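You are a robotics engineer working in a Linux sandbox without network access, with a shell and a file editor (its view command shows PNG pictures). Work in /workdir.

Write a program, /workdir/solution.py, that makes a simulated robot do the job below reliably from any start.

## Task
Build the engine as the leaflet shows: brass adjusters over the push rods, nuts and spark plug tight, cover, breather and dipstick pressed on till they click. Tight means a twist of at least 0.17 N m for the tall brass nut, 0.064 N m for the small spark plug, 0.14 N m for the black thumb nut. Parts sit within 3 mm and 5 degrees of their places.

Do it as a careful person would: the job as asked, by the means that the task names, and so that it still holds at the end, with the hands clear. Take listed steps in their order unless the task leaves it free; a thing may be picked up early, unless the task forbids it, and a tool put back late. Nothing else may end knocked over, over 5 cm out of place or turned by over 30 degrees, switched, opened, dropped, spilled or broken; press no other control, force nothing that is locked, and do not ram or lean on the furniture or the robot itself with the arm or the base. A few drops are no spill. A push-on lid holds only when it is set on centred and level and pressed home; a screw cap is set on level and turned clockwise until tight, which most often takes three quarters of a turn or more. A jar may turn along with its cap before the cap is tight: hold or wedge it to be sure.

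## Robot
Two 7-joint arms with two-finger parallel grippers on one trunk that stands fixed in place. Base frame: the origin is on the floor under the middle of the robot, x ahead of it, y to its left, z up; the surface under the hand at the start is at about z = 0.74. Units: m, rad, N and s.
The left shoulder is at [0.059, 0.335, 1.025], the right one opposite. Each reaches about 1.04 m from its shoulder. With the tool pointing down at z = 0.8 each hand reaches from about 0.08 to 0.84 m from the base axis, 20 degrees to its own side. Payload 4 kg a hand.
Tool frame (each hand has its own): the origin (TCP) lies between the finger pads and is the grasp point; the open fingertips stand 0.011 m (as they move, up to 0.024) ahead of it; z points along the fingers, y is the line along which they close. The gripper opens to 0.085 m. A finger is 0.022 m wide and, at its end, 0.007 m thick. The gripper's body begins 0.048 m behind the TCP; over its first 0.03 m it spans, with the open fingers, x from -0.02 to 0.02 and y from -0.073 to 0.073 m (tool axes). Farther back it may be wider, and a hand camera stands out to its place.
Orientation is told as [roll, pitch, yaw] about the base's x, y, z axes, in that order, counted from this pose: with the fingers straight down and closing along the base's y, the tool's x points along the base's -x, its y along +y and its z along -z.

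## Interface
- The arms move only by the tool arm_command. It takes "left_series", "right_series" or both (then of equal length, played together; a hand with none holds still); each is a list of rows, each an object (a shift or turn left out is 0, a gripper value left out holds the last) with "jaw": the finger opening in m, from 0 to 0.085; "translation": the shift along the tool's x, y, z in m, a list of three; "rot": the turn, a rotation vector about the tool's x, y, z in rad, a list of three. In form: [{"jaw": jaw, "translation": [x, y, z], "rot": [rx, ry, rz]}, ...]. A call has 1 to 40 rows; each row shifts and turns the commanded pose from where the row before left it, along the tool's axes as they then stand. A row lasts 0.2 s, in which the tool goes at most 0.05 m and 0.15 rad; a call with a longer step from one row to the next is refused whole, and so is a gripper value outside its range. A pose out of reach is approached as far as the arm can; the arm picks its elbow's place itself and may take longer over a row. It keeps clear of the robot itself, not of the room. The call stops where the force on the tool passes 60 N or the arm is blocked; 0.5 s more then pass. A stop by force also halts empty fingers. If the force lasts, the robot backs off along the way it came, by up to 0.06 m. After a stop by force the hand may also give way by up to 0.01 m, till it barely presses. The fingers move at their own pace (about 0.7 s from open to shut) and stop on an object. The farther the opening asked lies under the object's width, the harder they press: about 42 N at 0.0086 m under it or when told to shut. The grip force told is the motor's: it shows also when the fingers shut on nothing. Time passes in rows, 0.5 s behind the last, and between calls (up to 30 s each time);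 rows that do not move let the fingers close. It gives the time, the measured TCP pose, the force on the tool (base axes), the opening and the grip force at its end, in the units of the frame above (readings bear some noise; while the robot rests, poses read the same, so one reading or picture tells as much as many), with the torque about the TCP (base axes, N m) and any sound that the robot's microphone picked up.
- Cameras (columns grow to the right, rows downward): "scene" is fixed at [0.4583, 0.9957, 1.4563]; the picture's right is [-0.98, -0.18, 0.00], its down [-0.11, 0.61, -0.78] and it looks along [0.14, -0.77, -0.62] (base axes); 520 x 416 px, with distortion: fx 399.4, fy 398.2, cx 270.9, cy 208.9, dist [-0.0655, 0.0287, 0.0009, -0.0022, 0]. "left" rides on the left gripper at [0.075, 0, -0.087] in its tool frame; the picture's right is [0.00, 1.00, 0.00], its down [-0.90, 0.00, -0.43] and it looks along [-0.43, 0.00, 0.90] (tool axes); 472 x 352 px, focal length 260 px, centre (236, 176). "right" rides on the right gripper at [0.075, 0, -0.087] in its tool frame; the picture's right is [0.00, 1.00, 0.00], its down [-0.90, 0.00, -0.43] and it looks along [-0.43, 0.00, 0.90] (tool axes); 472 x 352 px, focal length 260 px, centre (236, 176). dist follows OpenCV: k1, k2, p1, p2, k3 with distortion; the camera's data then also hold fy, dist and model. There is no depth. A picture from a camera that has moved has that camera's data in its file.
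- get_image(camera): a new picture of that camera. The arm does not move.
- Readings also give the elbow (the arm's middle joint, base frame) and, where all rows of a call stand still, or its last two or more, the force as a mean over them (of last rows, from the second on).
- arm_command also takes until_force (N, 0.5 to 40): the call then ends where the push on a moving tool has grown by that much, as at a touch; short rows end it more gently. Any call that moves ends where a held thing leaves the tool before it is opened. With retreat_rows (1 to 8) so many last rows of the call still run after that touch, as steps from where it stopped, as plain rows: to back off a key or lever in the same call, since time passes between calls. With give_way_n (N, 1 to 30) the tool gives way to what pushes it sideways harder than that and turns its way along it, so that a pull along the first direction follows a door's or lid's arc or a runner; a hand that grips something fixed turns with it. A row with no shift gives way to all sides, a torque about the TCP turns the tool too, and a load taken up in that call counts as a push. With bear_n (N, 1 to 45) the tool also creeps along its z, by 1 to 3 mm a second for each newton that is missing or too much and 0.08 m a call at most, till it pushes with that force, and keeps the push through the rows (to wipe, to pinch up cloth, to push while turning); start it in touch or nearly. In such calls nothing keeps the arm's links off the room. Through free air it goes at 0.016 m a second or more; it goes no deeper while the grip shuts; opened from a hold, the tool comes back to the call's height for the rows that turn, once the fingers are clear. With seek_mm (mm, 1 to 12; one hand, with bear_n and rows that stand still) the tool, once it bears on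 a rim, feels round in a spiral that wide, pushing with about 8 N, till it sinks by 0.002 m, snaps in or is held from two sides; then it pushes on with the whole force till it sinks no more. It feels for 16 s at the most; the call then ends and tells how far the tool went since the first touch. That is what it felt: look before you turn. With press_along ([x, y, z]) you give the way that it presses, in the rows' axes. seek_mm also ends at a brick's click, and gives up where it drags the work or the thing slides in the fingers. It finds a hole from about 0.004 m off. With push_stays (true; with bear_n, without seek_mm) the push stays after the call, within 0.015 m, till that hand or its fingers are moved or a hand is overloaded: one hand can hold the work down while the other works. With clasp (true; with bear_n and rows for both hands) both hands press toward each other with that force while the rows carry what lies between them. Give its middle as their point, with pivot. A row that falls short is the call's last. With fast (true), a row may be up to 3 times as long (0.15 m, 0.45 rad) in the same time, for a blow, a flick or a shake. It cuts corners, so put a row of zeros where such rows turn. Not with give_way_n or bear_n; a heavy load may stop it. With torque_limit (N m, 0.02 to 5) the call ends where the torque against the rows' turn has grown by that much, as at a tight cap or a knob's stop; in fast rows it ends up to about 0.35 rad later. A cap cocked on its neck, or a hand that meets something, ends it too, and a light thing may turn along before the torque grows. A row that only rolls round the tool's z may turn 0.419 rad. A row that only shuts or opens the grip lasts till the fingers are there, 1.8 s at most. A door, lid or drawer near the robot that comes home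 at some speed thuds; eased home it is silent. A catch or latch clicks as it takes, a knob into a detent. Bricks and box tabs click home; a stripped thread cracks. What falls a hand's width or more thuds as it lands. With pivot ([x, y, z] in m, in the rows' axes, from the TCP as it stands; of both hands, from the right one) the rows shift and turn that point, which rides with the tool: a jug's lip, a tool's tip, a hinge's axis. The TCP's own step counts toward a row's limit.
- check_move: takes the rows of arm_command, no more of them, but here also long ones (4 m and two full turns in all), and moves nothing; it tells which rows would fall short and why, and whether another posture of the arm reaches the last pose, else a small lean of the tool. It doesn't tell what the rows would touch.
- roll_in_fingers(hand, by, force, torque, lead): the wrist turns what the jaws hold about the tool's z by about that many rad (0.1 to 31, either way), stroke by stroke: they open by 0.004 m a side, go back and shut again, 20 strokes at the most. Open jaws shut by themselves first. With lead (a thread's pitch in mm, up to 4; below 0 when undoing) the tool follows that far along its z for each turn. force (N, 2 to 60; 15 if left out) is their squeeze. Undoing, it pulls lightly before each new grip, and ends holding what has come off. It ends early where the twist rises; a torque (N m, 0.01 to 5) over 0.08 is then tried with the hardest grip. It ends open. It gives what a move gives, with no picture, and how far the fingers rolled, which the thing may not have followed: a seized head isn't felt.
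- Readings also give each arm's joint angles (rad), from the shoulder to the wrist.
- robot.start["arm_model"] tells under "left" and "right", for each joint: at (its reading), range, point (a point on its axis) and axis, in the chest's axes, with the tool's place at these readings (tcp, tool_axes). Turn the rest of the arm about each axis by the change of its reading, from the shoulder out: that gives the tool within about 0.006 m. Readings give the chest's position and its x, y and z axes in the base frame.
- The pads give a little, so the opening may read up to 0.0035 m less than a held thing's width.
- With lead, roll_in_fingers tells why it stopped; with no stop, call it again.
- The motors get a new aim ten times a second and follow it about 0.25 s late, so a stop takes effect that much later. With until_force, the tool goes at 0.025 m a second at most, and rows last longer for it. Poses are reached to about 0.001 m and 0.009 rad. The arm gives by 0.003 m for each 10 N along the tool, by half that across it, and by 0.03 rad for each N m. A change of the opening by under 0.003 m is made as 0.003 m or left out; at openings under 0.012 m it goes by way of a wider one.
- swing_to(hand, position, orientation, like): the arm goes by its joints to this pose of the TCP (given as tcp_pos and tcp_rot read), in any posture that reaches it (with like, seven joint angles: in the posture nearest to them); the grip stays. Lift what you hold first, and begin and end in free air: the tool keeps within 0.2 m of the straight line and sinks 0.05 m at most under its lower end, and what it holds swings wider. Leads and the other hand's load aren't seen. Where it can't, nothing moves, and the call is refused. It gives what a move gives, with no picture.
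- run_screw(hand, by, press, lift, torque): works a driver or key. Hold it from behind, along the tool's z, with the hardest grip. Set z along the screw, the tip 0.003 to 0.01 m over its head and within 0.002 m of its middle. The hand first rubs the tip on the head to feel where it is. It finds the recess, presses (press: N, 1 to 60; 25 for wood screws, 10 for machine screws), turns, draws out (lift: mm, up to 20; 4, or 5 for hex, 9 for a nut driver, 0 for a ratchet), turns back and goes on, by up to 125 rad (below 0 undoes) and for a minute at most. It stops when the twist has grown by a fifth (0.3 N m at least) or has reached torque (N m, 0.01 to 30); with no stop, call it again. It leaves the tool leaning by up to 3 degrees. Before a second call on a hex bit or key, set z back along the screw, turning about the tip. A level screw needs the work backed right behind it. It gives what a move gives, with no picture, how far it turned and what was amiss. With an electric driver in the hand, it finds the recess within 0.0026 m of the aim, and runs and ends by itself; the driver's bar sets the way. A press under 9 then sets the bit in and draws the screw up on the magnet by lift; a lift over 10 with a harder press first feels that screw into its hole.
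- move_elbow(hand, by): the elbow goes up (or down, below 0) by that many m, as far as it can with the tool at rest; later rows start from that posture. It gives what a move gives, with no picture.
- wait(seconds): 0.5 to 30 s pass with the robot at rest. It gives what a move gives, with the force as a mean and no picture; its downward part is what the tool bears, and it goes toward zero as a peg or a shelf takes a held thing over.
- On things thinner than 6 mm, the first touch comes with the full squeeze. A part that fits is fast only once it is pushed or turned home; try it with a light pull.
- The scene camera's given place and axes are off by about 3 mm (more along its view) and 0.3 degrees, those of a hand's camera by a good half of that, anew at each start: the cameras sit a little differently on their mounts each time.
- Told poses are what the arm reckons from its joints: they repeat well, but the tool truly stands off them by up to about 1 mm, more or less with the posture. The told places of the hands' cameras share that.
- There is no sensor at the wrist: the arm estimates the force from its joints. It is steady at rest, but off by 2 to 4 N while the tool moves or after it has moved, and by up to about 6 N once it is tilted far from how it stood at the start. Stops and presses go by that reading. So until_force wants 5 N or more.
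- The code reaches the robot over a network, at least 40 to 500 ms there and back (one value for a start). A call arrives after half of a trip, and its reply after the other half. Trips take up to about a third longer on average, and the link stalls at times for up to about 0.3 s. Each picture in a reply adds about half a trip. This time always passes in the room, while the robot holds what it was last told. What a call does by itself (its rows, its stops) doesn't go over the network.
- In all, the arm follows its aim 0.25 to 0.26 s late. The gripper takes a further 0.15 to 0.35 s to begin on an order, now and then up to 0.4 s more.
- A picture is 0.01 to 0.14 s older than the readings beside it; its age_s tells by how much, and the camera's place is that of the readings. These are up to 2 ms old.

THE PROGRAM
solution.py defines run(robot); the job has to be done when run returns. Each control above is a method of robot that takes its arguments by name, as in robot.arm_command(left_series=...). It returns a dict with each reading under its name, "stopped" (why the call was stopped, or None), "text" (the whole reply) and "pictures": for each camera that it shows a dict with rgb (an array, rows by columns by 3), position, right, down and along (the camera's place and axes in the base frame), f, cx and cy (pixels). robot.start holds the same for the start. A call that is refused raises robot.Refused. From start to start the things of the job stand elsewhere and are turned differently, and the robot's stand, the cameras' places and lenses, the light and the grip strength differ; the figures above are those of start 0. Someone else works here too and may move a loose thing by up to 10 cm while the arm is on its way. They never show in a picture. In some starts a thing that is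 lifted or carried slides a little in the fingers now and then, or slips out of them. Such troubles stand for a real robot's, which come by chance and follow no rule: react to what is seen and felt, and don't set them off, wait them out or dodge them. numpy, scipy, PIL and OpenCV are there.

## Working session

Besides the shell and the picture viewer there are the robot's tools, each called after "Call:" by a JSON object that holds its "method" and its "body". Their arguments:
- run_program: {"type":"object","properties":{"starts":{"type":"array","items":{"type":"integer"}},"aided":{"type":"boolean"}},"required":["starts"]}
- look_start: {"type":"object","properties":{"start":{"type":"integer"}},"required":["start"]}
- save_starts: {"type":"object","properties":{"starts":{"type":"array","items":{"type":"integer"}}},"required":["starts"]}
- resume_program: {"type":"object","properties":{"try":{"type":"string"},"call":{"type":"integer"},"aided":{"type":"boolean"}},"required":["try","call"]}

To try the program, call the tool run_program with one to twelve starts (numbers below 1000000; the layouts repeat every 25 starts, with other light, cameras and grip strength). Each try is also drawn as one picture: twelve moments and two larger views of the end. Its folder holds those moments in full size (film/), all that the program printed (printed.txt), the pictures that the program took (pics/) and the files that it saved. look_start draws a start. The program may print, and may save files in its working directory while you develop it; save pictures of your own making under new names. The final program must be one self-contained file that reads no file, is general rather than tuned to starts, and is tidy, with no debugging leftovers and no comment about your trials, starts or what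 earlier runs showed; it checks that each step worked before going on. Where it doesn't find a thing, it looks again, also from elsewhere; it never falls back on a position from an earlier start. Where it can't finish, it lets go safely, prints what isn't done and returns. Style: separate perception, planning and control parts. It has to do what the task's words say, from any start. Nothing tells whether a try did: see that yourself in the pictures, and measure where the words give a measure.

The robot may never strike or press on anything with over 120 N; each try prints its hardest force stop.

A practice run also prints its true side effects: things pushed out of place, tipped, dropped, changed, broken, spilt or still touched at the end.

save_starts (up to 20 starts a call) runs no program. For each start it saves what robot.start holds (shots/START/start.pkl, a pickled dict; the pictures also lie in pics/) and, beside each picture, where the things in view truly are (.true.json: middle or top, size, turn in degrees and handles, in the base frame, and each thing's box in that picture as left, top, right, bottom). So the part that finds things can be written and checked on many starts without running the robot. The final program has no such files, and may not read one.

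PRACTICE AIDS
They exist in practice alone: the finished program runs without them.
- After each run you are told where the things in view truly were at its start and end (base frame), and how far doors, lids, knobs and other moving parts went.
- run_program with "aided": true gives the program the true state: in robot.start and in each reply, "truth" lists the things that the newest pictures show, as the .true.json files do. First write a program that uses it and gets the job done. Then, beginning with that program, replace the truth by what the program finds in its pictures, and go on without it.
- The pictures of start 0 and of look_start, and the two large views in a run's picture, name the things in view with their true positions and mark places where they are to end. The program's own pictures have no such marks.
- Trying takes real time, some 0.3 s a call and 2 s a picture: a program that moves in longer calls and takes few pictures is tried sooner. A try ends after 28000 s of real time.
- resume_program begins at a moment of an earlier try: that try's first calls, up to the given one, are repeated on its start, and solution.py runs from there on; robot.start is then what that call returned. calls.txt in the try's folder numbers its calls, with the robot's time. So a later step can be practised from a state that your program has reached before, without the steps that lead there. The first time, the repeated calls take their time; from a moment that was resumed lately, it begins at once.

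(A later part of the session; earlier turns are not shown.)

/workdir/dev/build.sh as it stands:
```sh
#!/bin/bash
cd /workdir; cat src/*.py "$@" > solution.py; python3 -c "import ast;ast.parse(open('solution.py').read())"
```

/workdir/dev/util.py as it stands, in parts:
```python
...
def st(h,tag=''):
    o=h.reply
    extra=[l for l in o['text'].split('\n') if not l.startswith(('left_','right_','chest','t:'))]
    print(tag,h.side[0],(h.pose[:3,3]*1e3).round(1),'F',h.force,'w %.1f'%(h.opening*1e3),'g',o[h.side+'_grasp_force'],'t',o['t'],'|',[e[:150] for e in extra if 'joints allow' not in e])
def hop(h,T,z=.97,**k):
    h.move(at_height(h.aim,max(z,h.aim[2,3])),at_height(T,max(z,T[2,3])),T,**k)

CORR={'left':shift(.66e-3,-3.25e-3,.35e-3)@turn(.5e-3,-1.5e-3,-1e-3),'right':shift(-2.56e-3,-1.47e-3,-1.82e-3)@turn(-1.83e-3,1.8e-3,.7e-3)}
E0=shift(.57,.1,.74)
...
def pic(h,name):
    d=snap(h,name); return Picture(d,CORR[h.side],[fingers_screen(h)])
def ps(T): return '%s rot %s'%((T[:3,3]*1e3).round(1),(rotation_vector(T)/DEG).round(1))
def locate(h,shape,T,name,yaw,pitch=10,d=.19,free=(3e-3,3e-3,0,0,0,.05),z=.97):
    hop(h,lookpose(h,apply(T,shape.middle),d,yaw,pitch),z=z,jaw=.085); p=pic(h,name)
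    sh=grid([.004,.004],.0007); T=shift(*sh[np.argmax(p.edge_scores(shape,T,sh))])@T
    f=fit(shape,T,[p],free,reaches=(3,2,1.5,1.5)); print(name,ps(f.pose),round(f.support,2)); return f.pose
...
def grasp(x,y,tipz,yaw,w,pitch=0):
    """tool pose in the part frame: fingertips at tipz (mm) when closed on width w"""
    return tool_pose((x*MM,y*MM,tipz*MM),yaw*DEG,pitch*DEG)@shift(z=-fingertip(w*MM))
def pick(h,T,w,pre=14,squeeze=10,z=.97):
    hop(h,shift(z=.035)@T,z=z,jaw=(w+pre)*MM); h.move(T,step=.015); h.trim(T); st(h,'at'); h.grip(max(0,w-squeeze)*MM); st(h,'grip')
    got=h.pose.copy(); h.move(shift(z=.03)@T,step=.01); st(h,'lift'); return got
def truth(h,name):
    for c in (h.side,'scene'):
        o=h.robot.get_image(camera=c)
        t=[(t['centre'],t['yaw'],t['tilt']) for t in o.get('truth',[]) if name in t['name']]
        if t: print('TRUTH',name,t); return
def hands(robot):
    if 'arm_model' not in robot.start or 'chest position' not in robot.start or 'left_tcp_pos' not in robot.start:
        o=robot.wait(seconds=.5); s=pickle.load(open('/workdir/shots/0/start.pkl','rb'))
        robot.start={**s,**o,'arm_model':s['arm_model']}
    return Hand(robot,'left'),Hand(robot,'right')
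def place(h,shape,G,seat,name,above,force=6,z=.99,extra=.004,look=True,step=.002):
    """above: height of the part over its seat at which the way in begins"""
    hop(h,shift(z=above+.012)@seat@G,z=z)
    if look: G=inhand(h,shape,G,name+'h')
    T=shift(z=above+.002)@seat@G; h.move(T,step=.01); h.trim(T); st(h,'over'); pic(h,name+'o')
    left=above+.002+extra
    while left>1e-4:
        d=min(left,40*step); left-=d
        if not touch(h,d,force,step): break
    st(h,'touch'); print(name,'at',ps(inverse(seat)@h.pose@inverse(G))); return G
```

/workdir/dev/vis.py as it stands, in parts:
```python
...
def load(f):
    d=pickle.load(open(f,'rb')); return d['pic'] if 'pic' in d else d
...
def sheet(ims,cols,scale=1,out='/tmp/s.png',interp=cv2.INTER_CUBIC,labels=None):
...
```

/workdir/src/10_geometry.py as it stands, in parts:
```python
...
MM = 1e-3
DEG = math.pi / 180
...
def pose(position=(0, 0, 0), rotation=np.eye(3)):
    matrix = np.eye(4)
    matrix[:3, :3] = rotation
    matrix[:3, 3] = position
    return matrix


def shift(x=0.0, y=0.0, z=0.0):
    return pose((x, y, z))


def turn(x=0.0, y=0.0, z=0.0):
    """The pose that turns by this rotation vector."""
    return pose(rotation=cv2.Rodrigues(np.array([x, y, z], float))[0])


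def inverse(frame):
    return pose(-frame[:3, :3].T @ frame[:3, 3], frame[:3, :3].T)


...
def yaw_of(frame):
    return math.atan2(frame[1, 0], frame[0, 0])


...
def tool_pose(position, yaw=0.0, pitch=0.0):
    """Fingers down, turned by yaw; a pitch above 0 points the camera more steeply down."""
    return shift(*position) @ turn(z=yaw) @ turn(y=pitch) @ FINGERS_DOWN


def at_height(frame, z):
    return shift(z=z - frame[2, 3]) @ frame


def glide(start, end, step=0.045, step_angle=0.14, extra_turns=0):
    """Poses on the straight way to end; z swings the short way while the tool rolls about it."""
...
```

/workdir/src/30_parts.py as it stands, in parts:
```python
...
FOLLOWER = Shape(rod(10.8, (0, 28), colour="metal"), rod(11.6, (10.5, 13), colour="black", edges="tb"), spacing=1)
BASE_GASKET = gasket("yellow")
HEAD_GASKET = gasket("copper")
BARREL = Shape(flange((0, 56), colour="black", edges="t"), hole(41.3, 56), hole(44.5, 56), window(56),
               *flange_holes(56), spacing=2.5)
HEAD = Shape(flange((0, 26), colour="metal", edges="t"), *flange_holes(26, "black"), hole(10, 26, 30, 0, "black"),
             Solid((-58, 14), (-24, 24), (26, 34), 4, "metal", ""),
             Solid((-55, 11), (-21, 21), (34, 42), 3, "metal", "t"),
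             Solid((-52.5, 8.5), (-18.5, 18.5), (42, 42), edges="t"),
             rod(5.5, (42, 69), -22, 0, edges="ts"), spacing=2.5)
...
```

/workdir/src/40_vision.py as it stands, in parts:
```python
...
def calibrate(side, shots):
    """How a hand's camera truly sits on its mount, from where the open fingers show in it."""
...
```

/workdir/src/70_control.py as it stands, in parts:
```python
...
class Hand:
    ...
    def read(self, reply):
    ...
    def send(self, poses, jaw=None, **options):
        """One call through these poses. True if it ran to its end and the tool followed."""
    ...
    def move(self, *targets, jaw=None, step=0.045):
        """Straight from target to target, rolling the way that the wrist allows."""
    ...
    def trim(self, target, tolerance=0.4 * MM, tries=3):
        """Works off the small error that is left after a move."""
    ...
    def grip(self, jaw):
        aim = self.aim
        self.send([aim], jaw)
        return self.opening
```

Call:
{"method": "resume_program", "body": {"try": "runs/010_start0", "call": 41, "aided": true}}

```text
start 0: the program ran to its end; ended at 93 s after 23 calls; force stops 0; side effects: te base gasket is still touched; picture: runs/011_start0/film.png
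truly, at the start (base frame, m): cam follower middle [0.645, -0.145, 0.754], turned 8.0 degrees; push rod middle [0.7, -0.241, 0.791], turned -90.0 degrees; push rod middle [0.7, -0.283, 0.791], turned -90.0 degrees; yellow base gasket middle [0.696, 0.338, 0.753], turned -87.0 degrees; cylinder barrel middle [0.387, 0.252, 0.768], turned 81.0 degrees; copper head gasket middle [0.702, 0.474, 0.753], turned -94.0 degrees; finned cylinder head middle [0.385, 0.512, 0.774], turned 133.0 degrees; rocker assembly middle [0.574, -0.331, 0.756], turned -54.0 degrees; tall brass nut middle [0.588, -0.218, 0.751], turned 94.0 degrees; tall brass nut middle [0.744, -0.042, 0.751], turned -145.0 degrees; tall brass nut middle [0.636, -0.405, 0.751], turned -138.0 degrees; tall brass nut middle [0.738, 0.092, 0.751], turned -175.0 degrees; small spark plug middle [0.7, -0.199, 0.78], turned -90.0 degrees; black thumb nut middle [0.715, 0.002, 0.747], turned -7.0 degrees; red rocker cover middle [0.836, -0.054, 0.762], turned 60.0 degrees; blue breather middle [0.414, -0.179, 0.754], turned -19.0 degrees
truly, at the end (base frame, m): cam follower middle [0.527, 0.11, 0.817], turned 8.0 degrees; push rod middle [0.7, -0.241, 0.791], turned -90.0 degrees; push rod middle [0.7, -0.283, 0.791], turned -90.0 degrees; yellow base gasket middle [0.694, 0.338, 0.856], turned -87.0 degrees; cylinder barrel middle [0.387, 0.252, 0.768], turned 81.0 degrees; copper head gasket middle [0.702, 0.474, 0.753], turned -94.0 degrees; finned cylinder head middle [0.385, 0.512, 0.774], turned 133.0 degrees; rocker assembly middle [0.574, -0.331, 0.756], turned -54.0 degrees; tall brass nut middle [0.588, -0.218, 0.751], turned 94.0 degrees; tall brass nut middle [0.636, -0.405, 0.751], turned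 -138.0 degrees; small spark plug middle [0.7, -0.199, 0.78], turned -90.0 degrees; red rocker cover middle [0.836, -0.054, 0.762], turned 60.0 degrees; blue breather middle [0.414, -0.179, 0.754], turned -19.0 degrees; leaflet middle [0.904, 0.324, 0.873], turned -95.0 degrees
at l [647.3 336.  768.9] F [-0.3 -0.1  0.4] w 16.3 g 0.0 t 78.2 | []
grip l [647.4 336.  769.1] F [-0.1 -0.3  0.6] w 8.9 g 41.6 t 79.7 | []
lift l [647.6 335.9 774.4] F [0.4 0.4 0.7] w 8.9 g 41.5 t 81.2 | []
b0 moved in hand [ 1.2 -0.1 -1. ] rot [-0.3 -0.3  0. ] 0.72 209
TRUTH yellow [([0.696, 0.338, 0.758], -87.0, 0)]
lift l [647.3 336.1 783.3] F [-0.3 -0.5  0.7] w 8.9 g 41.6 t 83.3 | []
b1 moved in hand [ 1.7  0.1 -1.9] rot [-0.3 -0.3  0.1] 0.72 210
TRUTH yellow [([0.696, 0.338, 0.768], -87.0, 0)]
lift l [647.6 335.9 799.6] F [0.9 0.3 0.8] w 8.9 g 41.9 t 85.5 | []
b2 moved in hand [-0.   0.  -0.2] rot [ 0.1 -0.   0.2] 0.2 209
TRUTH yellow [([0.695, 0.337, 0.767], -87.0, 15)]
lift l [647.5 336.  829.1] F [-1.3 -1.1  0.9] w 8.9 g 41.6 t 88.1 | []
b3 moved in hand [ 0.   0.  -0.3] rot [ 0.  -0.3  0.2] 0.23 210
TRUTH yellow [([0.694, 0.337, 0.796], -87.0, 15)]
lift l [647.6 336.1 888.8] F [ 1.  -0.3  2. ] w 8.9 g 42.2 t 92.1 | []
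b4 moved in hand [-0.5  0.3 -0.1] rot [0.1 0.4 0.1] 0.25 207
TRUTH yellow [([0.694, 0.338, 0.856], -87.0, 15)]
```

```bash
cd /workdir; python -c "
import sys; sys.path.insert(0,'dev')
from vis import *
fs=sorted(glob.glob('runs/011_start0/*.pkl'))
ims=[(255*(load(f)['rgb']/255.)**.75).astype(np.uint8) for f in fs]
sheet(ims[1:],3,1.1,labels=[os.path.basename(f)[:-4] for f in fs[1:]])
"
```

```text
(no output)
```

View /tmp/s.png

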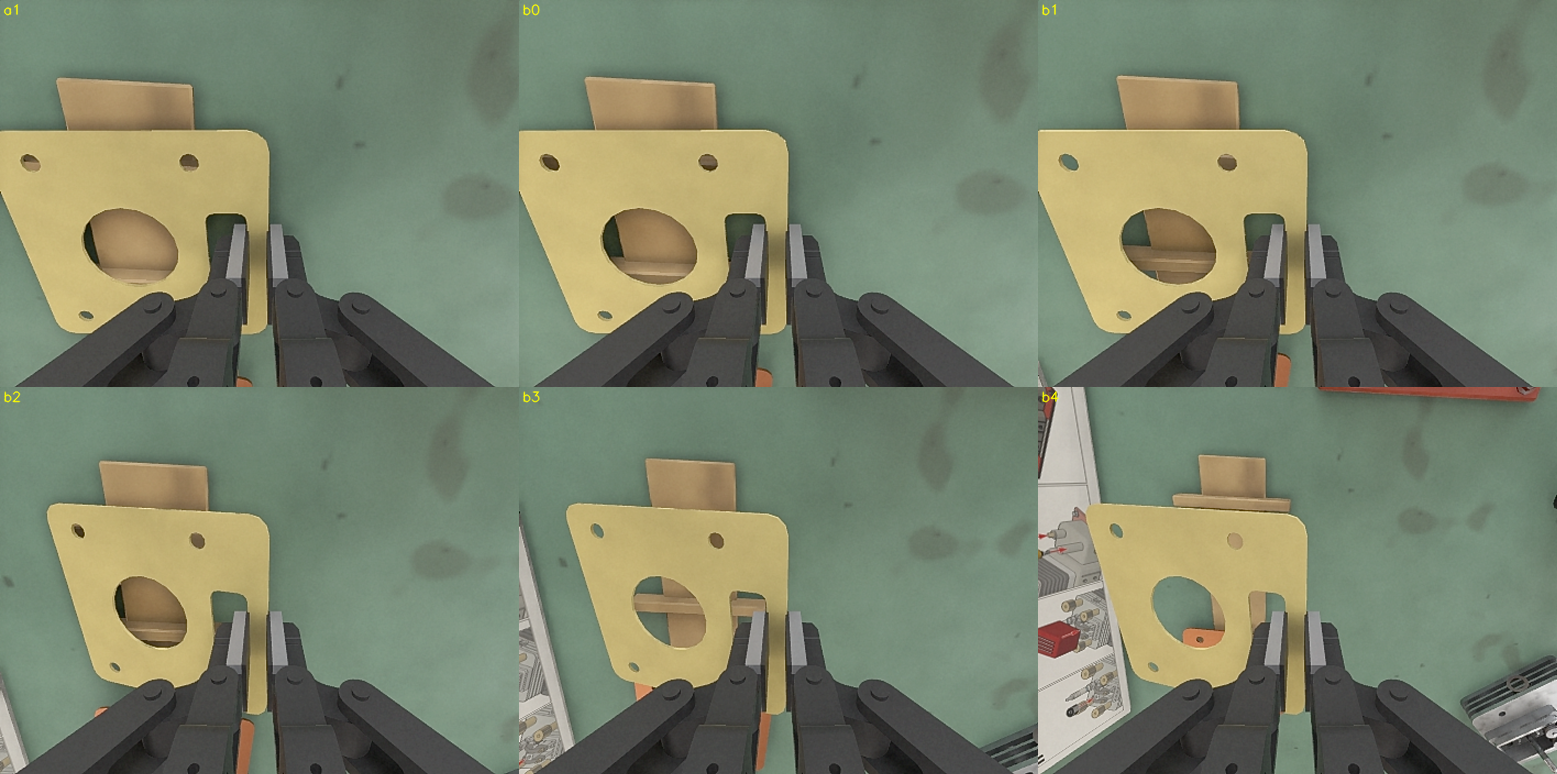

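```bash
cd /workdir; cat >> dev/util.py <<'E'
def cal(robot):
    for side in ('left','right'):
        CORR[side],s=calibrate(side,[robot.start['pictures'][side]]); print('cal',side,ps(CORR[side]),round(s,2))
def tposes(robot,name,dx=0,cams=('scene',)):
    out=[]
    for c in cams:
        for t in robot.get_image(camera=c).get('truth',[]):
            if name in t['name']: out.append(shift(t['centre'][0],t['centre'][1],t['foot_top_z'][0])@turn(z=(t['yaw']+90)*DEG)@shift(x=dx*MM))
    return out
E
cat > dev/ex6.py <<'E'
def run(robot):
    L,R=hands(robot); cal(robot)
    for name,shape in (('yellow',BASE_GASKET),('copper',HEAD_GASKET)):
        P=tposes(robot,name,7)[0]; yaw=yaw_of(P)/DEG
        P=locate(L,shape,P,name,90+yaw)
        G=grasp(-55.6,0,-7,90,9); T=P@G
        hop(L,shift(z=.035)@T,z=.85,jaw=.017); L.move(T,step=.015); L.trim(T)
        L.grip(0); st(L,'grip'); G=inverse(P)@L.pose
        for k,dz in enumerate((.015,.03,.06,.15,0.002)):
            ok=L.send(glide(L.aim,shift(z=dz)@T,.01)+[shift(z=dz)@T]); print(dz,L.reply['stopped'],end=' '); truth(L,name)
            if not ok: break
        L.grip(.017); L.move(at_height(L.aim,.95))
E
dev/build.sh dev/util.py dev/ex6.py
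```

```text
(no output)
```

Call:
{"method": "run_program", "body": {"starts": [25,50,75], "aided": true}}

```text
start 25: the program ran to its end; ended at 50 s after 40 calls; force stops 0; side effects: none; picture: runs/012_start25/film.png
truly, at the start (base frame, m): cam follower middle [0.645, -0.145, 0.754], turned 8.0 degrees; push rod middle [0.7, -0.241, 0.791], turned -90.0 degrees; push rod middle [0.7, -0.283, 0.791], turned -90.0 degrees; yellow base gasket middle [0.696, 0.338, 0.753], turned -87.0 degrees; cylinder barrel middle [0.387, 0.252, 0.768], turned 81.0 degrees; copper head gasket middle [0.702, 0.474, 0.753], turned -94.0 degrees; finned cylinder head middle [0.385, 0.512, 0.774], turned 133.0 degrees; rocker assembly middle [0.574, -0.331, 0.756], turned -54.0 degrees; tall brass nut middle [0.588, -0.218, 0.751], turned 94.0 degrees; tall brass nut middle [0.744, -0.042, 0.751], turned -145.0 degrees; tall brass nut middle [0.636, -0.405, 0.751], turned -138.0 degrees; tall brass nut middle [0.738, 0.092, 0.751], turned -175.0 degrees; small spark plug middle [0.7, -0.199, 0.78], turned -90.0 degrees; black thumb nut middle [0.715, 0.002, 0.747], turned -7.0 degrees; red rocker cover middle [0.836, -0.054, 0.762], turned 60.0 degrees; blue breather middle [0.414, -0.179, 0.754], turned -19.0 degrees
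truly, at the end (base frame, m): cam follower middle [0.645, -0.145, 0.754], turned 8.0 degrees; push rod middle [0.7, -0.241, 0.791], turned -90.0 degrees; push rod middle [0.7, -0.283, 0.791], turned -90.0 degrees; yellow base gasket middle [0.696, 0.338, 0.753], turned -87.0 degrees; cylinder barrel middle [0.387, 0.252, 0.768], turned 81.0 degrees; copper head gasket middle [0.702, 0.474, 0.753], turned -93.0 degrees; finned cylinder head middle [0.385, 0.512, 0.774], turned 133.0 degrees; rocker assembly middle [0.574, -0.331, 0.756], turned -54.0 degrees; tall brass nut middle [0.588, -0.218, 0.751], turned 94.0 degrees; tall brass nut middle [0.744, -0.042, 0.751], turned -145.0 degrees; tall brass nut middle [0.636, -0.405, 0.751], turned -138.0 degrees; tall brass nut middle [0.738, 0.092, 0.751], turned -175.0 degrees; small spark plug middle [0.7, -0.199, 0.78], turned -90.0 degrees; black thumb nut middle [0.715, 0.002, 0.747], turned -7.0 degrees; red rocker cover middle [0.836, -0.054, 0.762], turned 60.0 degrees; blue breather middle [0.414, -0.179, 0.754], turned -19.0 degrees
cal left [ 2.1 -2.6 -1.4] rot [0. 0. 0.] 0.74
cal right [-1.3  1.9 -1.6] rot [0.  0.  0.1] 0.76
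yellow [702.9 337.9 752. ] rot [0. 0. 3.] 0.83
grip l [647.5 335.1 769.1] F [-0.3  0.4 -0.9] w 8.9 g 43.0 t 10.7 | []
0.015 None TRUTH yellow [([0.697, 0.338, 0.768], -87.0, 0)]
0.03 None TRUTH yellow [([0.696, 0.338, 0.783], -87.0, 0)]
0.06 None TRUTH yellow [([0.696, 0.338, 0.813], -87.0, 0)]
0.15 None TRUTH yellow [([0.696, 0.338, 0.903], -87.0, 0)]
0.002 None TRUTH yellow [([0.696, 0.338, 0.754], -87.0, 0)]
copper [708.7 473.  752. ] rot [ 0.   0.  -3.7] 0.7
grip l [653.  476.3 768.5] F [-1.   0.3  1. ] w 8.9 g 42.7 t 35.4 | []
0.015 None TRUTH copper [([0.702, 0.474, 0.768], -94.0, 0)]
0.03 None TRUTH copper [([0.701, 0.474, 0.783], -94.0, 0)]
0.06 None TRUTH copper [([0.701, 0.474, 0.813], -94.0, 0)]
0.15 None TRUTH copper [([0.702, 0.474, 0.903], -94.0, 0)]
0.002 None TRUTH copper [([0.701, 0.474, 0.755], -94.0, 0)]

start 50: the program ran to its end; ended at 51 s after 40 calls; force stops 0; side effects: none; picture: runs/012_start50/film.png
truly, at the start (base frame, m): cam follower middle [0.645, -0.145, 0.754], turned 8.0 degrees; push rod middle [0.7, -0.241, 0.791], turned -90.0 degrees; push rod middle [0.7, -0.283, 0.791], turned -90.0 degrees; yellow base gasket middle [0.696, 0.338, 0.753], turned -87.0 degrees; cylinder barrel middle [0.387, 0.252, 0.768], turned 81.0 degrees; copper head gasket middle [0.702, 0.474, 0.753], turned -94.0 degrees; finned cylinder head middle [0.385, 0.512, 0.774], turned 133.0 degrees; rocker assembly middle [0.574, -0.331, 0.756], turned -54.0 degrees; tall brass nut middle [0.588, -0.218, 0.751], turned 94.0 degrees; tall brass nut middle [0.744, -0.042, 0.751], turned -145.0 degrees; tall brass nut middle [0.636, -0.405, 0.751], turned -138.0 degrees; tall brass nut middle [0.738, 0.092, 0.751], turned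 -175.0 degrees; small spark plug middle [0.7, -0.199, 0.78], turned -90.0 degrees; black thumb nut middle [0.715, 0.002, 0.747], turned -7.0 degrees; red rocker cover middle [0.836, -0.054, 0.762], turned 60.0 degrees; blue breather middle [0.414, -0.179, 0.754], turned -19.0 degrees
truly, at the end (base frame, m): cam follower middle [0.645, -0.145, 0.754], turned 8.0 degrees; push rod middle [0.7, -0.241, 0.791], turned -90.0 degrees; push rod middle [0.7, -0.283, 0.791], turned -90.0 degrees; yellow base gasket middle [0.696, 0.338, 0.753], turned -88.0 degrees; cylinder barrel middle [0.387, 0.252, 0.768], turned 81.0 degrees; copper head gasket middle [0.702, 0.473, 0.753], turned -94.0 degrees; finned cylinder head middle [0.385, 0.512, 0.774], turned 133.0 degrees; rocker assembly middle [0.574, -0.331, 0.756], turned -54.0 degrees; tall brass nut middle [0.588, -0.218, 0.751], turned 94.0 degrees; tall brass nut middle [0.744, -0.042, 0.751], turned -145.0 degrees; tall brass nut middle [0.636, -0.405, 0.751], turned -138.0 degrees; tall brass nut middle [0.738, 0.092, 0.751], turned -175.0 degrees; small spark plug middle [0.7, -0.199, 0.78], turned -90.0 degrees; black thumb nut middle [0.715, 0.002, 0.747], turned -7.0 degrees; red rocker cover middle [0.836, -0.054, 0.762], turned 60.0 degrees; blue breather middle [0.414, -0.179, 0.754], turned -19.0 degrees
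cal left [-1.  -2.3  0.3] rot [0. 0. 0.] 0.61
cal right [-2.2  0.3  0.6] rot [ 0.   0.1 -0. ] 0.72
yellow [703.3 338.2 752. ] rot [0.  0.  2.9] 0.68
grip l [647.8 335.3 769.3] F [ 1.4 -1.4 -0.6] w 9.0 g 42.0 t 12.7 | []
0.015 None TRUTH yellow [([0.696, 0.337, 0.768], -88.0, 0)]
0.03 None TRUTH yellow [([0.696, 0.337, 0.782], -88.0, 0)]
0.06 None TRUTH yellow [([0.696, 0.337, 0.813], -88.0, 0)]
0.15 None TRUTH yellow [([0.696, 0.338, 0.903], -88.0, 0)]
0.002 None TRUTH yellow [([0.696, 0.338, 0.754], -88.0, 0)]
copper [708.8 473.4 752. ] rot [ 0.   0.  -3.8] 0.57
grip l [653.4 477.4 768.7] F [ 0.  -1.4  0.1] w 9.0 g 42.7 t 36.1 | []
0.015 None TRUTH copper [([0.702, 0.473, 0.768], -94.0, 0)]
0.03 None TRUTH copper [([0.702, 0.473, 0.783], -94.0, 0)]
0.06 None TRUTH copper [([0.702, 0.473, 0.813], -94.0, 0)]
0.15 None TRUTH copper [([0.702, 0.473, 0.903], -94.0, 0)]
0.002 None TRUTH copper [([0.702, 0.473, 0.754], -94.0, 0)]

start 75: the program ran to its end; ended at 56 s after 38 calls; force stops 0; side effects: none; picture: runs/012_start75/film.png
truly, at the start (base frame, m): cam follower middle [0.645, -0.145, 0.754], turned 8.0 degrees; push rod middle [0.7, -0.241, 0.791], turned -90.0 degrees; push rod middle [0.7, -0.283, 0.791], turned -90.0 degrees; yellow base gasket middle [0.696, 0.338, 0.753], turned -87.0 degrees; cylinder barrel middle [0.387, 0.252, 0.768], turned 81.0 degrees; copper head gasket middle [0.702, 0.474, 0.753], turned -94.0 degrees; finned cylinder head middle [0.385, 0.512, 0.774], turned 133.0 degrees; rocker assembly middle [0.574, -0.331, 0.756], turned -54.0 degrees; tall brass nut middle [0.588, -0.218, 0.751], turned 94.0 degrees; tall brass nut middle [0.744, -0.042, 0.751], turned -145.0 degrees; tall brass nut middle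 [0.636, -0.405, 0.751], turned -138.0 degrees; tall brass nut middle [0.738, 0.092, 0.751], turned -175.0 degrees; small spark plug middle [0.7, -0.199, 0.78], turned -90.0 degrees; black thumb nut middle [0.715, 0.002, 0.747], turned -7.0 degrees; red rocker cover middle [0.836, -0.054, 0.762], turned 60.0 degrees; blue breather middle [0.414, -0.179, 0.754], turned -19.0 degrees
truly, at the end (base frame, m): cam follower middle [0.645, -0.145, 0.754], turned 8.0 degrees; push rod middle [0.7, -0.241, 0.791], turned -90.0 degrees; push rod middle [0.7, -0.283, 0.791], turned -90.0 degrees; yellow base gasket middle [0.696, 0.337, 0.753], turned -87.0 degrees; cylinder barrel middle [0.387, 0.252, 0.768], turned 81.0 degrees; copper head gasket middle [0.702, 0.473, 0.753], turned -94.0 degrees; finned cylinder head middle [0.385, 0.512, 0.774], turned 133.0 degrees; rocker assembly middle [0.574, -0.331, 0.756], turned -54.0 degrees; tall brass nut middle [0.588, -0.218, 0.751], turned 94.0 degrees; tall brass nut middle [0.744, -0.042, 0.751], turned -145.0 degrees; tall brass nut middle [0.636, -0.405, 0.751], turned -138.0 degrees; tall brass nut middle [0.738, 0.092, 0.751], turned -175.0 degrees; small spark plug middle [0.7, -0.199, 0.78], turned -90.0 degrees; black thumb nut middle [0.715, 0.002, 0.747], turned -7.0 degrees; red rocker cover middle [0.836, -0.054, 0.762], turned 60.0 degrees; blue breather middle [0.414, -0.179, 0.754], turned -19.0 degrees
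cal left [ 0.5 -0.3 -1.9] rot [-0.   0.   0.1] 0.73
cal right [-0.6  0.8 -1.3] rot [0. 0. 0.] 0.65
yellow [703.5 338.4 752. ] rot [0.  0.  3.2] 0.82
grip l [648.4 335.  769.7] F [-1.9 -0.2  2.6] w 8.9 g 37.5 t 12.7 | []
0.015 None TRUTH yellow [([0.696, 0.338, 0.767], -87.0, 0)]
0.03 None TRUTH yellow [([0.696, 0.338, 0.782], -87.0, 0)]
0.06 None TRUTH yellow [([0.696, 0.338, 0.812], -87.0, 0)]
0.15 None TRUTH yellow [([0.696, 0.337, 0.902], -87.0, 0)]
0.002 None TRUTH yellow [([0.696, 0.337, 0.753], -87.0, 0)]
copper [708.9 473.  752. ] rot [ 0.   0.  -3.5] 0.64
grip l [653.6 476.3 769.1] F [-0.5 -3.2  0.4] w 8.9 g 38.0 t 38.8 | []
0.015 None TRUTH copper [([0.702, 0.473, 0.768], -94.0, 0)]
0.03 None TRUTH copper [([0.702, 0.473, 0.782], -94.0, 0)]
0.06 None TRUTH copper [([0.702, 0.473, 0.813], -94.0, 0)]
0.15 None TRUTH copper [([0.702, 0.473, 0.902], -94.0, 0)]
0.002 None TRUTH copper [([0.702, 0.473, 0.754], -94.0, 0)]
```

```bash
cd /workdir
python - <<'E'
import re
s=open('dev/util.py').read()
s=s.replace("""def cal(robot):
    for side in ('left','right'):
        CORR[side],s=calibrate(side,[robot.start['pictures'][side]]); print('cal',side,ps(CORR[side]),round(s,2))""",
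"""def cal(robot,start=25):
    s=pickle.load(open(f'/workdir/shots/{start}/start.pkl','rb'))
    for side in ('left','right'): CORR[side],_=calibrate(side,[s['pictures'][side]])
def weigh(h):
    h.read(h.robot.wait(seconds=1)); print('weight',h.force,h.reply[h.side+'_wrist_torque'])""")
open('dev/util.py','w').write(s)
E
cat > dev/ex7.py <<'E'
def run(robot):
    L,R=hands(robot); cal(robot)
    L.move(tool_pose([.35,.45,1.05],90*DEG))
    for k,(F,gy) in enumerate([(shift(.645,-.145,.74),-90),(shift(.632,-.007,.746),-180)]):
        F=locate(R,FOLLOWER,F,f'fol{k}',gy,0,.17 if k==0 else .2,free=(3e-3,3e-3,0,0,0,0))
        G=grasp(0,0,20,gy,11)
        got=pick(R,F@G,11,pre=10); G=inverse(F)@got
        G=turn(z=(-90-gy)*DEG)@G
        place(R,FOLLOWER,G,E0@shift(-.043,.0105*(1,-1)[k],.063),f'fol{k}',.017,look=False)
        R.grip(.018); R.move(at_height(R.aim,.97))
    R.move(tool_pose([.4,-.35,1.05],-90*DEG))
    def gask(name,shape,z,extra):
        P=tposes(robot,name,7)[0]
        P=locate(L,shape,P,name,90+yaw_of(P)/DEG)
        G=grasp(-55.6,0,-6,90,9)
        got=pick(L,P@G,9,pre=6); G=inverse(P)@got
        place(L,shape,G,E0@shift(z=z),name,.177-z,extra=extra,step=.003)
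        pic(L,name+'in'); L.grip(.013); st(L); L.move(at_height(L.aim,.99)); truth(L,name)
    gask('yellow',BASE_GASKET,.08,-.018)
    P=tposes(robot,'barrel',7)[0]; yaw=yaw_of(P)/DEG
    gy=90 if -25<yaw+90<200 else -90
    P=locate(L,BARREL,P,'barrel',gy+yaw)
    G=grasp(-26,0,56-18,gy,17.3)
    got=pick(L,P@G,17.3,pre=4); G=inverse(P)@got; weigh(L)
    place(L,BARREL,G,E0@shift(z=.0815),'barrel',.177-.0815,z=1.02,step=.003,force=10)
    L.grip(.0213); st(L); L.move(at_height(L.aim,.99)); truth(L,'barrel')
    gask('copper',HEAD_GASKET,.1375,.002)
    P=tposes(robot,'finned',7)[0]; yaw=yaw_of(P)/DEG
    gy=180
    P=locate(L,HEAD,P,'head',gy+yaw)
    G=grasp(-8,0,27,gy,48)
    got=pick(L,P@G,48,pre=12); G=inverse(P)@got; weigh(L)
    place(L,HEAD,G,E0@shift(z=.139),'head',.177-.139,z=1.02,force=10)
    L.grip(.056); st(L); L.move(at_height(L.aim,1.02)); truth(L,'finned')
E
dev/build.sh dev/util.py dev/ex7.py
```

```text
(no output)
```

Call:
{"method": "save_starts", "body": {"starts": [25]}}

```text
shots/25: start.pkl, pics/000_scene.true.json, pics/000_right.true.json, pics/000_left.true.json
```

Call:
{"method": "run_program", "body": {"starts": [25], "aided": true}}

```text
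start 25: the program ran to its end; ended at 197 s after 126 calls; force stops 0; side effects: none; picture: runs/014_start25/film.png
truly, at the start (base frame, m): cam follower middle [0.645, -0.145, 0.754], turned 8.0 degrees; push rod middle [0.7, -0.241, 0.791], turned -90.0 degrees; push rod middle [0.7, -0.283, 0.791], turned -90.0 degrees; yellow base gasket middle [0.696, 0.338, 0.753], turned -87.0 degrees; cylinder barrel middle [0.387, 0.252, 0.768], turned 81.0 degrees; copper head gasket middle [0.702, 0.474, 0.753], turned -94.0 degrees; finned cylinder head middle [0.385, 0.512, 0.774], turned 133.0 degrees; rocker assembly middle [0.574, -0.331, 0.756], turned -54.0 degrees; tall brass nut middle [0.588, -0.218, 0.751], turned 94.0 degrees; tall brass nut middle [0.744, -0.042, 0.751], turned -145.0 degrees; tall brass nut middle [0.636, -0.405, 0.751], turned -138.0 degrees; tall brass nut middle [0.738, 0.092, 0.751], turned -175.0 degrees; small spark plug middle [0.7, -0.199, 0.78], turned -90.0 degrees; black thumb nut middle [0.715, 0.002, 0.747], turned -7.0 degrees; red rocker cover middle [0.836, -0.054, 0.762], turned 60.0 degrees; blue breather middle [0.414, -0.179, 0.754], turned -19.0 degrees
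truly, at the end (base frame, m): cylinder barrel middle [0.563, 0.1, 0.86], turned -90.0 degrees; copper head gasket middle [0.564, 0.101, 0.889], turned -90.0 degrees; finned cylinder head middle [0.563, 0.1, 0.924], turned -90.0 degrees; rocker assembly middle [0.574, -0.331, 0.756], turned -54.0 degrees; tall brass nut middle [0.588, -0.218, 0.751], turned 94.0 degrees; tall brass nut middle [0.744, -0.042, 0.751], turned -145.0 degrees; tall brass nut middle [0.636, -0.405, 0.751], turned -138.0 degrees; tall brass nut middle [0.738, 0.092, 0.751], turned -175.0 degrees; black thumb nut middle [0.715, 0.002, 0.747], turned -7.0 degrees; red rocker cover middle [0.836, -0.054, 0.762], turned 60.0 degrees; blue breather middle [0.414, -0.179, 0.754], turned -19.0 degrees; yellow dipstick middle [0.562, -0.1, 0.749], turned -22.0 degrees; leaflet middle [0.904, 0.324, 0.873], turned -95.0 degrees
, 0.1, 0.828], -90.0, 8)]
barrel [379.5 253.  740. ] rot [  0.    0.  171.2] 0.76
at l [404.6 248.7 801.9] F [0.1 1.3 0.1] w 20.8 g 0.1 t 105.1 | []
grip l [404.8 248.8 801.9] F [0.6 1.4 0.2] w 14.9 g 28.5 t 106.3 | []
lift l [404.9 248.9 832.2] F [ 0.3  0.5 -5.2] w 14.9 g 29.2 t 107.9 | []
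weight [ 0.3  0.6 -5.3] [-0.22, -0.02, 0.0]
barrelh moved in hand [0.3 0.8 0.1] rot [ 0.2 -0.4 -0.6] 0.65 206
over l [543.2 100.4 980.9] F [-0.2  0.8 -4.2] w 14.9 g 27.8 t 120.7 | []
touch l [543.5 100.5 894.2] F [-0.3 -0.3 -1.4] w 14.9 g 28.5 t 127.9 | ["stopped in row 32 (left hand): the force on the tool changed by as much as was asked; the commanded pose now lies on the row's line, as far along as t"]
barrel at [-0.1  0.6 10.7] rot [ 0.  -0.1 -0. ]
 l [544.5 101.9 894.5] F [ 0.3  0.3 -0.1] w 21.5 g 0.0 t 129.1 | []
TRUTH barrel [([0.563, 0.1, 0.86], -90.0, 2)]
copper [708.5 473.  752. ] rot [ 0.   0.  -3.7] 0.69
at l [652.7 476.8 769.5] F [-1.2  0.5 -0.5] w 15.2 g 0.2 t 145.3 | []
grip l [652.8 476.9 769.7] F [-1.2  0.4 -0.2] w 8.9 g 42.5 t 146.7 | []
lift l [652.3 477.2 800.1] F [ 0.   0.5 -2.2] w 8.9 g 42.5 t 148.3 | []
copperh moved in hand [ 0.8  0.  -0.5] rot [-0.4 -0.5  0. ] 0.68 220
over l [514.3 101.4 935.6] F [-0.5 -0.5  0.4] w 8.9 g 42.7 t 156.5 | []
touch l [514.8 101.2 912. ] F [-1.8  0.2  0.6] w 8.9 g 43.5 t 159.5 | ["stopped in row 11 (left hand): the force on the tool changed by as much as was asked; the commanded pose now lies on the row's line, as far along as t"]
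copper at [ 0.6  0.3 17.2] rot [0.4 0.1 0. ]
 l [514.8 101.2 912.1] F [-1.7 -0.2  0.2] w 13.5 g 0.1 t 161.2 | []
TRUTH copper [([0.564, 0.101, 0.889], -90.0, 2)]
head [379.8 506.9 740. ] rot [  -0.    -0.  -137.2] 0.53
at l [385.5 512.4 787.8] F [-0.3  0.1 -0.1] w 60.4 g 0.1 t 175.5 | []
grip l [385.5 512.3 787.7] F [0.4 0.4 0.2] w 47.9 g 39.3 t 176.9 | []
lift l [385.6 511.8 818.1] F [-0.1  0.5 -6.1] w 47.9 g 39.9 t 178.5 | []
weight [-0.1  0.3 -6.3] [-0.18, 0.02, -0.17]
headh moved in hand [ 0.5  0.1 -0.8] rot [-0.  -0.4 -0. ] 0.37 320
over l [562.1 100.  965.9] F [ 0.1  0.5 -5.3] w 47.9 g 39.3 t 190.2 | []
touch l [561.9  99.9 937.2] F [ 0.4  0.5 -2.8] w 47.9 g 39.4 t 194.6 | ["stopped in row 18 (left hand): the force on the tool changed by as much as was asked; the commanded pose now lies on the row's line, as far along as t"]
head at [ 0.2 -0.3 11.2] rot [-0.2  0.1 -0.2]
 l [562.   99.8 937.4] F [-0.4  0.   0.2] w 56.4 g 0.0 t 195.8 | []
TRUTH finned [([0.563, 0.1, 0.924], -90.0, 2)]
```

```bash
cd /workdir; cut -c1-140 runs/014_start25/printed.txt | sed -n 13,26p; cat runs/014_start25/calls.txt | grep -n get_image | tr '\n' ';'; python -c "
import sys; sys.path.insert(0,'dev')
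from vis import *
fs=['runs/014_start25/%s.pkl'%n for n in 'yellowo yellowin barrelh barrelo copperin heado'.split()]
ims=[(255*(load(f)['rgb']/255.)**.75).astype(np.uint8) for f in fs]
sheet(ims,3,1.1,labels=[os.path.basename(f)[:-4] for f in fs])
"
```

```text
touch r [527.6  91.3 864.3] F [ 1.2 -0.7  1.4] w 11.9 g 42.6 t 56.6 | ["stopped in row 5 (right hand): the force on the tool changed by as m
fol1 at [ 0.3  0.5 16.7] rot [0.1 0.1 0.1]
yellow [703.  338.1 752. ] rot [0. 0. 3.] 0.85
at l [647.6 334.9 769.4] F [-0.7  1.3  1.2] w 15.2 g 0.0 t 73.8 | []
grip l [647.6 334.9 769.5] F [-0.5  1.3  1.1] w 8.9 g 42.5 t 75.0 | []
lift l [647.2 335.  799.2] F [ 0.7  1.5 -0.5] w 8.9 g 42.6 t 76.6 | []
yellowh moved in hand [ 0.8  0.  -0.2] rot [-0.3 -0.4 -0. ] 0.67 207
over l [513.9 101.  936.5] F [-1.2  0.6 -0.8] w 8.9 g 42.6 t 84.5 | []
touch l [514.1 100.  856.2] F [-1.3 -0.7  0.1] w 8.9 g 42.8 t 90.7 | []
yellow at [-0.4 -0.4 19. ] rot [-0.  -0.1  0.1]
 l [514.1  99.9 856.1] F [-1.4 -0.6  0.2] w 13.2 g 0.0 t 92.1 | []
TRUTH yellow [([0.563, 0.1, 0.828], -90.0, 8)]
barrel [379.5 253.  740. ] rot [  0.    0.  171.2] 0.76
at l [404.6 248.7 801.9] F [0.1 1.3 0.1] w 20.8 g 0.1 t 105.1 | []
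3:3 7.8 s get_image;16:16 26.2 s get_image;21:21 37.3 s get_image;33:33 54.9 s get_image;38:38 63.0 s get_image;40:40 66.7 s get_image;49:49 80.2 s get_image;54:54 84.6 s get_image;56:56 90.8 s get_image;59:59 93.6 s get_image;60:60 93.8 s get_image;62:62 98.1 s get_image;72:72 116.5 s get_image;77:77 120.8 s get_image;81:81 130.6 s get_image;82:82 130.8 s get_image;84:84 138.0 s get_image;93:93 152.2 s get_image;98:98 156.6 s get_image;100:100 159.6 s get_image;103:103 162.5 s get_image;104:104 162.6 s get_image;106:106 167.4 s get_image;117:117 185.9 s get_image;122:122 190.3 s get_image;126:126 197.1 s get_image;
```

View /tmp/s.png

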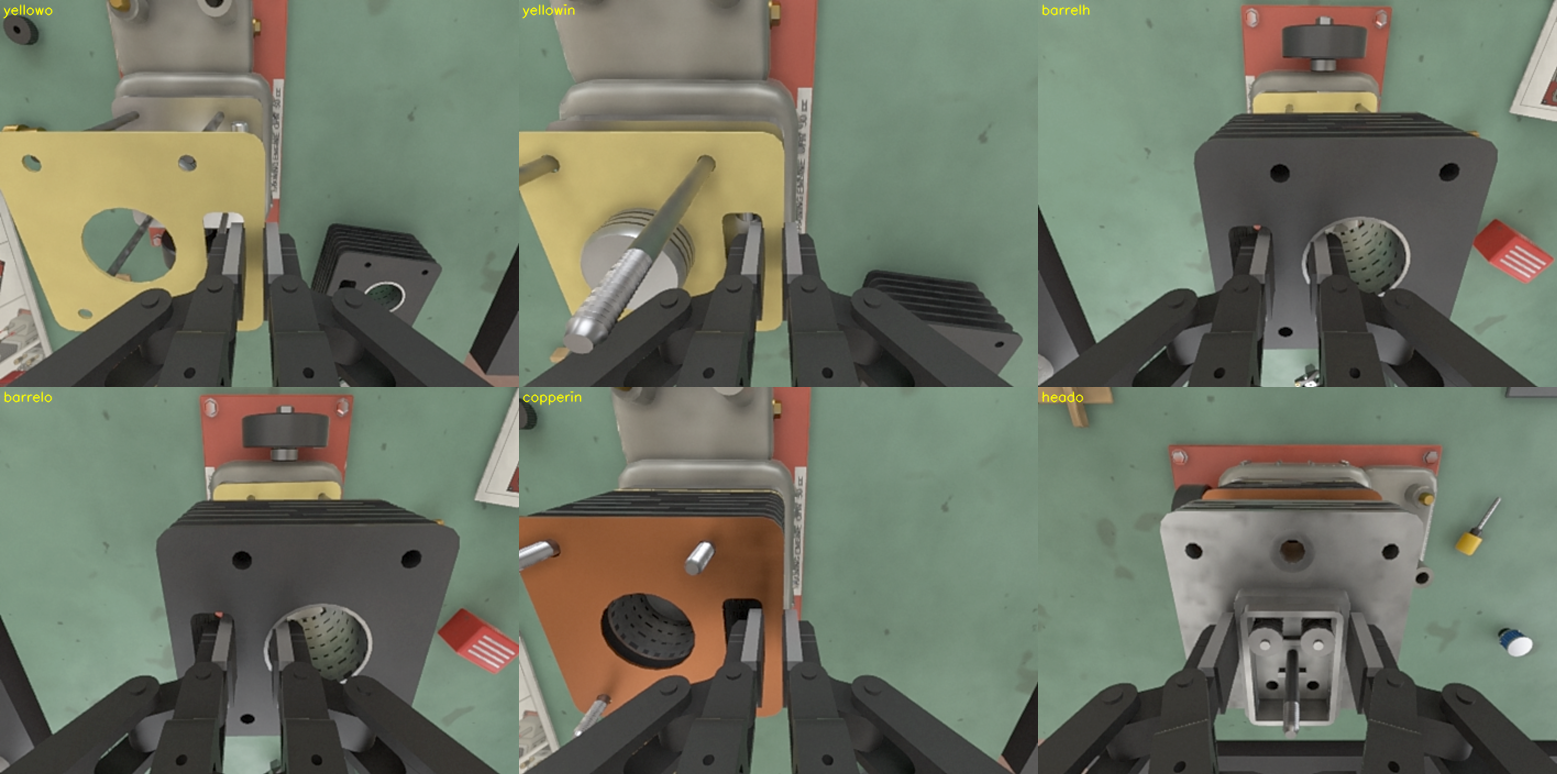

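```bash
cd /workdir; python - <<'E'
s=open('dev/util.py').read()
s=s.replace("""    st(h,'touch'); print(name,'at',ps(inverse(seat)@h.pose@inverse(G))); return G""",
"""    off=inverse(seat)@h.pose@inverse(G); print(name,'at',ps(off),h.force)
    if seek and off[2,3]>seek:
        t=h.reply['t']; h.send([h.aim]*2,bear_n=bear,seek_mm=3); st(h,'seek'); print(name,'at',ps(inverse(seat)@h.pose@inverse(G)),h.reply['t']-t)
    return G""").replace("look=True,step=.002):","look=True,step=.002,seek=.002,bear=10):").replace("e[:150] for e in extra","e[:260] for e in extra").replace("pic(h,name+'o')","")
s=s.replace("h.trim(T); st(h,'over');","h.trim(T);").replace("h.trim(T); st(h,'at'); h.grip","h.trim(T); h.grip").replace("step=.01); st(h,'lift');","step=.01);")
open('dev/util.py','w').write(s)
s=open('dev/ex7.py').read()
s=s.replace("extra=extra,step=.003)","extra=extra,step=.003,seek=0)").replace("gask('copper',HEAD_GASKET,.1375,.002)","gask('copper',HEAD_GASKET,.1375,-.007)").replace("G=grasp(-26,0,56-18,gy,17.3)","G=grasp(-26.5,0,56-18,gy,16)").replace("pick(L,P@G,17.3,pre=4)","pick(L,P@G,16,pre=5,squeeze=16)")
s=s.replace("""    for k,(F,gy) in enumerate([(shift(.645,-.145,.74),-90),(shift(.632,-.007,.746),-180)]):
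        F=locate(R,FOLLOWER,F,f'fol{k}',gy,0,.17 if k==0 else .2,free=(3e-3,3e-3,0,0,0,0))
        G=grasp(0,0,20,gy,11)
        got=pick(R,F@G,11,pre=10); G=inverse(F)@got
        G=turn(z=(-90-gy)*DEG)@G
        place(R,FOLLOWER,G,E0@shift(-.043,.0105*(1,-1)[k],.063),f'fol{k}',.017,look=False)
        R.grip(.018); R.move(at_height(R.aim,.97))
""","""    R.jaw=0.002; st(R); R.send([R.aim]*2,bear_n=10,seek_mm=3); st(R,'seek')
    R.grip(.018); R.move(at_height(R.aim,.97)); truth(R,'follower')
""").replace("    L.move(tool_pose([.35,.45,1.05],90*DEG))\n","")
open('dev/ex8.py','w').write(s)
E
dev/build.sh dev/util.py dev/ex8.py; sed -n 30,36p runs/014_start25/calls.txt
```

```text
30 52.5 s arm_command
31 53.8 s arm_command
32 54.8 s arm_command
33 54.9 s get_image
34 56.6 s arm_command
35 58.1 s arm_command
36 59.9 s arm_command
```

Call:
{"method": "resume_program", "body": {"try": "runs/014_start25", "call": 34, "aided": true}}

```text
start 25: the program ran to its end; ended at 246 s after 87 calls; force stops 0; side effects: none; picture: runs/015_start25/film.png
truly, at the start (base frame, m): cam follower middle [0.645, -0.145, 0.754], turned 8.0 degrees; push rod middle [0.7, -0.241, 0.791], turned -90.0 degrees; push rod middle [0.7, -0.283, 0.791], turned -90.0 degrees; yellow base gasket middle [0.696, 0.338, 0.753], turned -87.0 degrees; cylinder barrel middle [0.387, 0.252, 0.768], turned 81.0 degrees; copper head gasket middle [0.702, 0.474, 0.753], turned -94.0 degrees; finned cylinder head middle [0.385, 0.512, 0.774], turned 133.0 degrees; rocker assembly middle [0.574, -0.331, 0.756], turned -54.0 degrees; tall brass nut middle [0.588, -0.218, 0.751], turned 94.0 degrees; tall brass nut middle [0.744, -0.042, 0.751], turned -145.0 degrees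; tall brass nut middle [0.636, -0.405, 0.751], turned -138.0 degrees; tall brass nut middle [0.738, 0.092, 0.751], turned -175.0 degrees; small spark plug middle [0.7, -0.199, 0.78], turned -90.0 degrees; black thumb nut middle [0.715, 0.002, 0.747], turned -7.0 degrees; red rocker cover middle [0.836, -0.054, 0.762], turned 60.0 degrees; blue breather middle [0.414, -0.179, 0.754], turned -19.0 degrees
truly, at the end (base frame, m): yellow base gasket middle [0.563, 0.1, 0.831], turned -90.0 degrees; cylinder barrel middle [0.563, 0.1, 0.86], turned -90.0 degrees; copper head gasket middle [0.563, 0.1, 0.889], turned -89.0 degrees; finned cylinder head middle [0.564, 0.101, 0.924], turned -91.0 degrees; rocker assembly middle [0.574, -0.331, 0.756], turned -54.0 degrees; tall brass nut middle [0.588, -0.218, 0.751], turned 94.0 degrees; tall brass nut middle [0.744, -0.042, 0.751], turned -145.0 degrees; tall brass nut middle [0.636, -0.405, 0.751], turned -138.0 degrees; tall brass nut middle [0.738, 0.092, 0.751], turned -175.0 degrees; black thumb nut middle [0.715, 0.002, 0.747], turned -7.0 degrees; red rocker cover middle [0.836, -0.054, 0.762], turned 60.0 degrees; blue breather middle [0.414, -0.179, 0.754], turned -19.0 degrees; yellow dipstick middle [0.562, -0.1, 0.749], turned -22.0 degrees; leaflet middle [0.904, 0.324, 0.873], turned -95.0 degrees
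 r [527.5  91.2 864.3] F [ 1.2 -0.7  1.4] w 11.9 g 42.7 t 56.6 | ["stopped in row 5 (right hand): the force on the tool changed by as much as was asked; the commanded pose now lies on the row's line, as far along as the tool got"]
seek r [526.8  87.4 861.5] F [ 2.3 -3.7  9.8] w 11.6 g 42.8 t 74.0 | ['the right tool went since the first touch: [-0.0009, -0.0043, -0.0028]']
TRUTH follower [([0.527, 0.111, 0.817], 8.0, 1), ([0.527, 0.078, 0.826], 0.0, 89)]
yellow [702.9 338.1 752. ] rot [0. 0. 3.] 0.84
grip l [647.3 335.  769.9] F [-1.1  1.2  0.4] w 8.9 g 42.6 t 90.9 | []
yellowh moved in hand [ 1.  -0.8 -0.7] rot [-0.2 -0.3  0. ] 0.63 211
yellow at [ 0.6 -0.5 17.6] rot [ 0.  -0.1 -0.1] [-1.1 -0.6  1.8]
 l [514.2 100.5 855.2] F [-1.3  0.1  2.2] w 13.2 g 0.4 t 105.9 | []
TRUTH yellow [([0.563, 0.1, 0.828], -90.0, 7)]
barrel [379.6 253.4 740. ] rot [  0.    0.  171.2] 0.81
grip l [405.3 249.1 801.6] F [ 0.4 -0.6 -0.1] w 14.9 g 42.6 t 120.0 | []
weight [-0.3  0.  -6. ] [0.1, -0.08, 0.01]
barrelh moved in hand [ 0.1  0.5 -0.1] rot [ 0.1 -0.5 -0.1] 0.66 206
barrel at [-0.3 -0.3 11.3] rot [-0.2  0.1  0.2] [-0.9  0.6 -1.6]
seek l [543.7  99.2 894. ] F [-3.8  3.2  5.3] w 14.9 g 43.3 t 158.9 | ['the left tool went since the first touch: [0.0004, -0.0007, -0.0002]']
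barrel at [-0.4 -0.6 10.8] rot [-0.   0.6  1.1] 17.200000000000017
 l [543.8  99.3 894.1] F [-1.   0.2  1.1] w 21.1 g 0.0 t 161.3 | []
TRUTH barrel [([0.563, 0.1, 0.86], -90.0, 2)]
copper [708.5 472.9 752. ] rot [ 0.   0.  -3.7] 0.69
grip l [652.9 476.3 769.7] F [-0.5  0.4  0.1] w 8.9 g 43.0 t 177.1 | []
copperh moved in hand [ 1.  -0.  -0.1] rot [-0.4 -0.5 -0.1] 0.67 219
copper at [ 0.5 -0.5 17.1] rot [-0.2 -0.1  0. ] [-0.1  1.3  0.9]
 l [513.9 100.  912.1] F [0.4 1.9 0. ] w 13.5 g 0.1 t 191.5 | []
TRUTH copper [([0.563, 0.1, 0.888], -90.0, 2)]
head [380.1 507.3 740. ] rot [  -0.    -0.  -137.2] 0.55
grip l [385.3 512.6 788.1] F [-0.1  1.  -0.3] w 47.9 g 39.8 t 206.3 | []
weight [ 0.2  0.5 -6.1] [-0.08, 0.15, -0.1]
headh moved in hand [ 0.4 -0.5 -0.6] rot [-1.3 -0.2 -0.1] 0.48 322
head at [-0.  -0.1 11. ] rot [-0.5  0.3  0. ] [-0.7  0.4 -1.5]
seek l [562.4  99.1 937.1] F [-1.4  2.   3.2] w 48.5 g 39.8 t 241.9 | ['the left tool went since the first touch: [0.0002, -0.0005, -0.0006]']
head at [ 0.2 -0.7 10.6] rot [-0.5  0.  -1.7] 17.200000000000017
 l [562.5  99.2 937.2] F [ 0.1  1.1 -0.1] w 56.8 g 0.1 t 243.9 | []
TRUTH finned [([0.564, 0.101, 0.924], -91.0, 2)]
```

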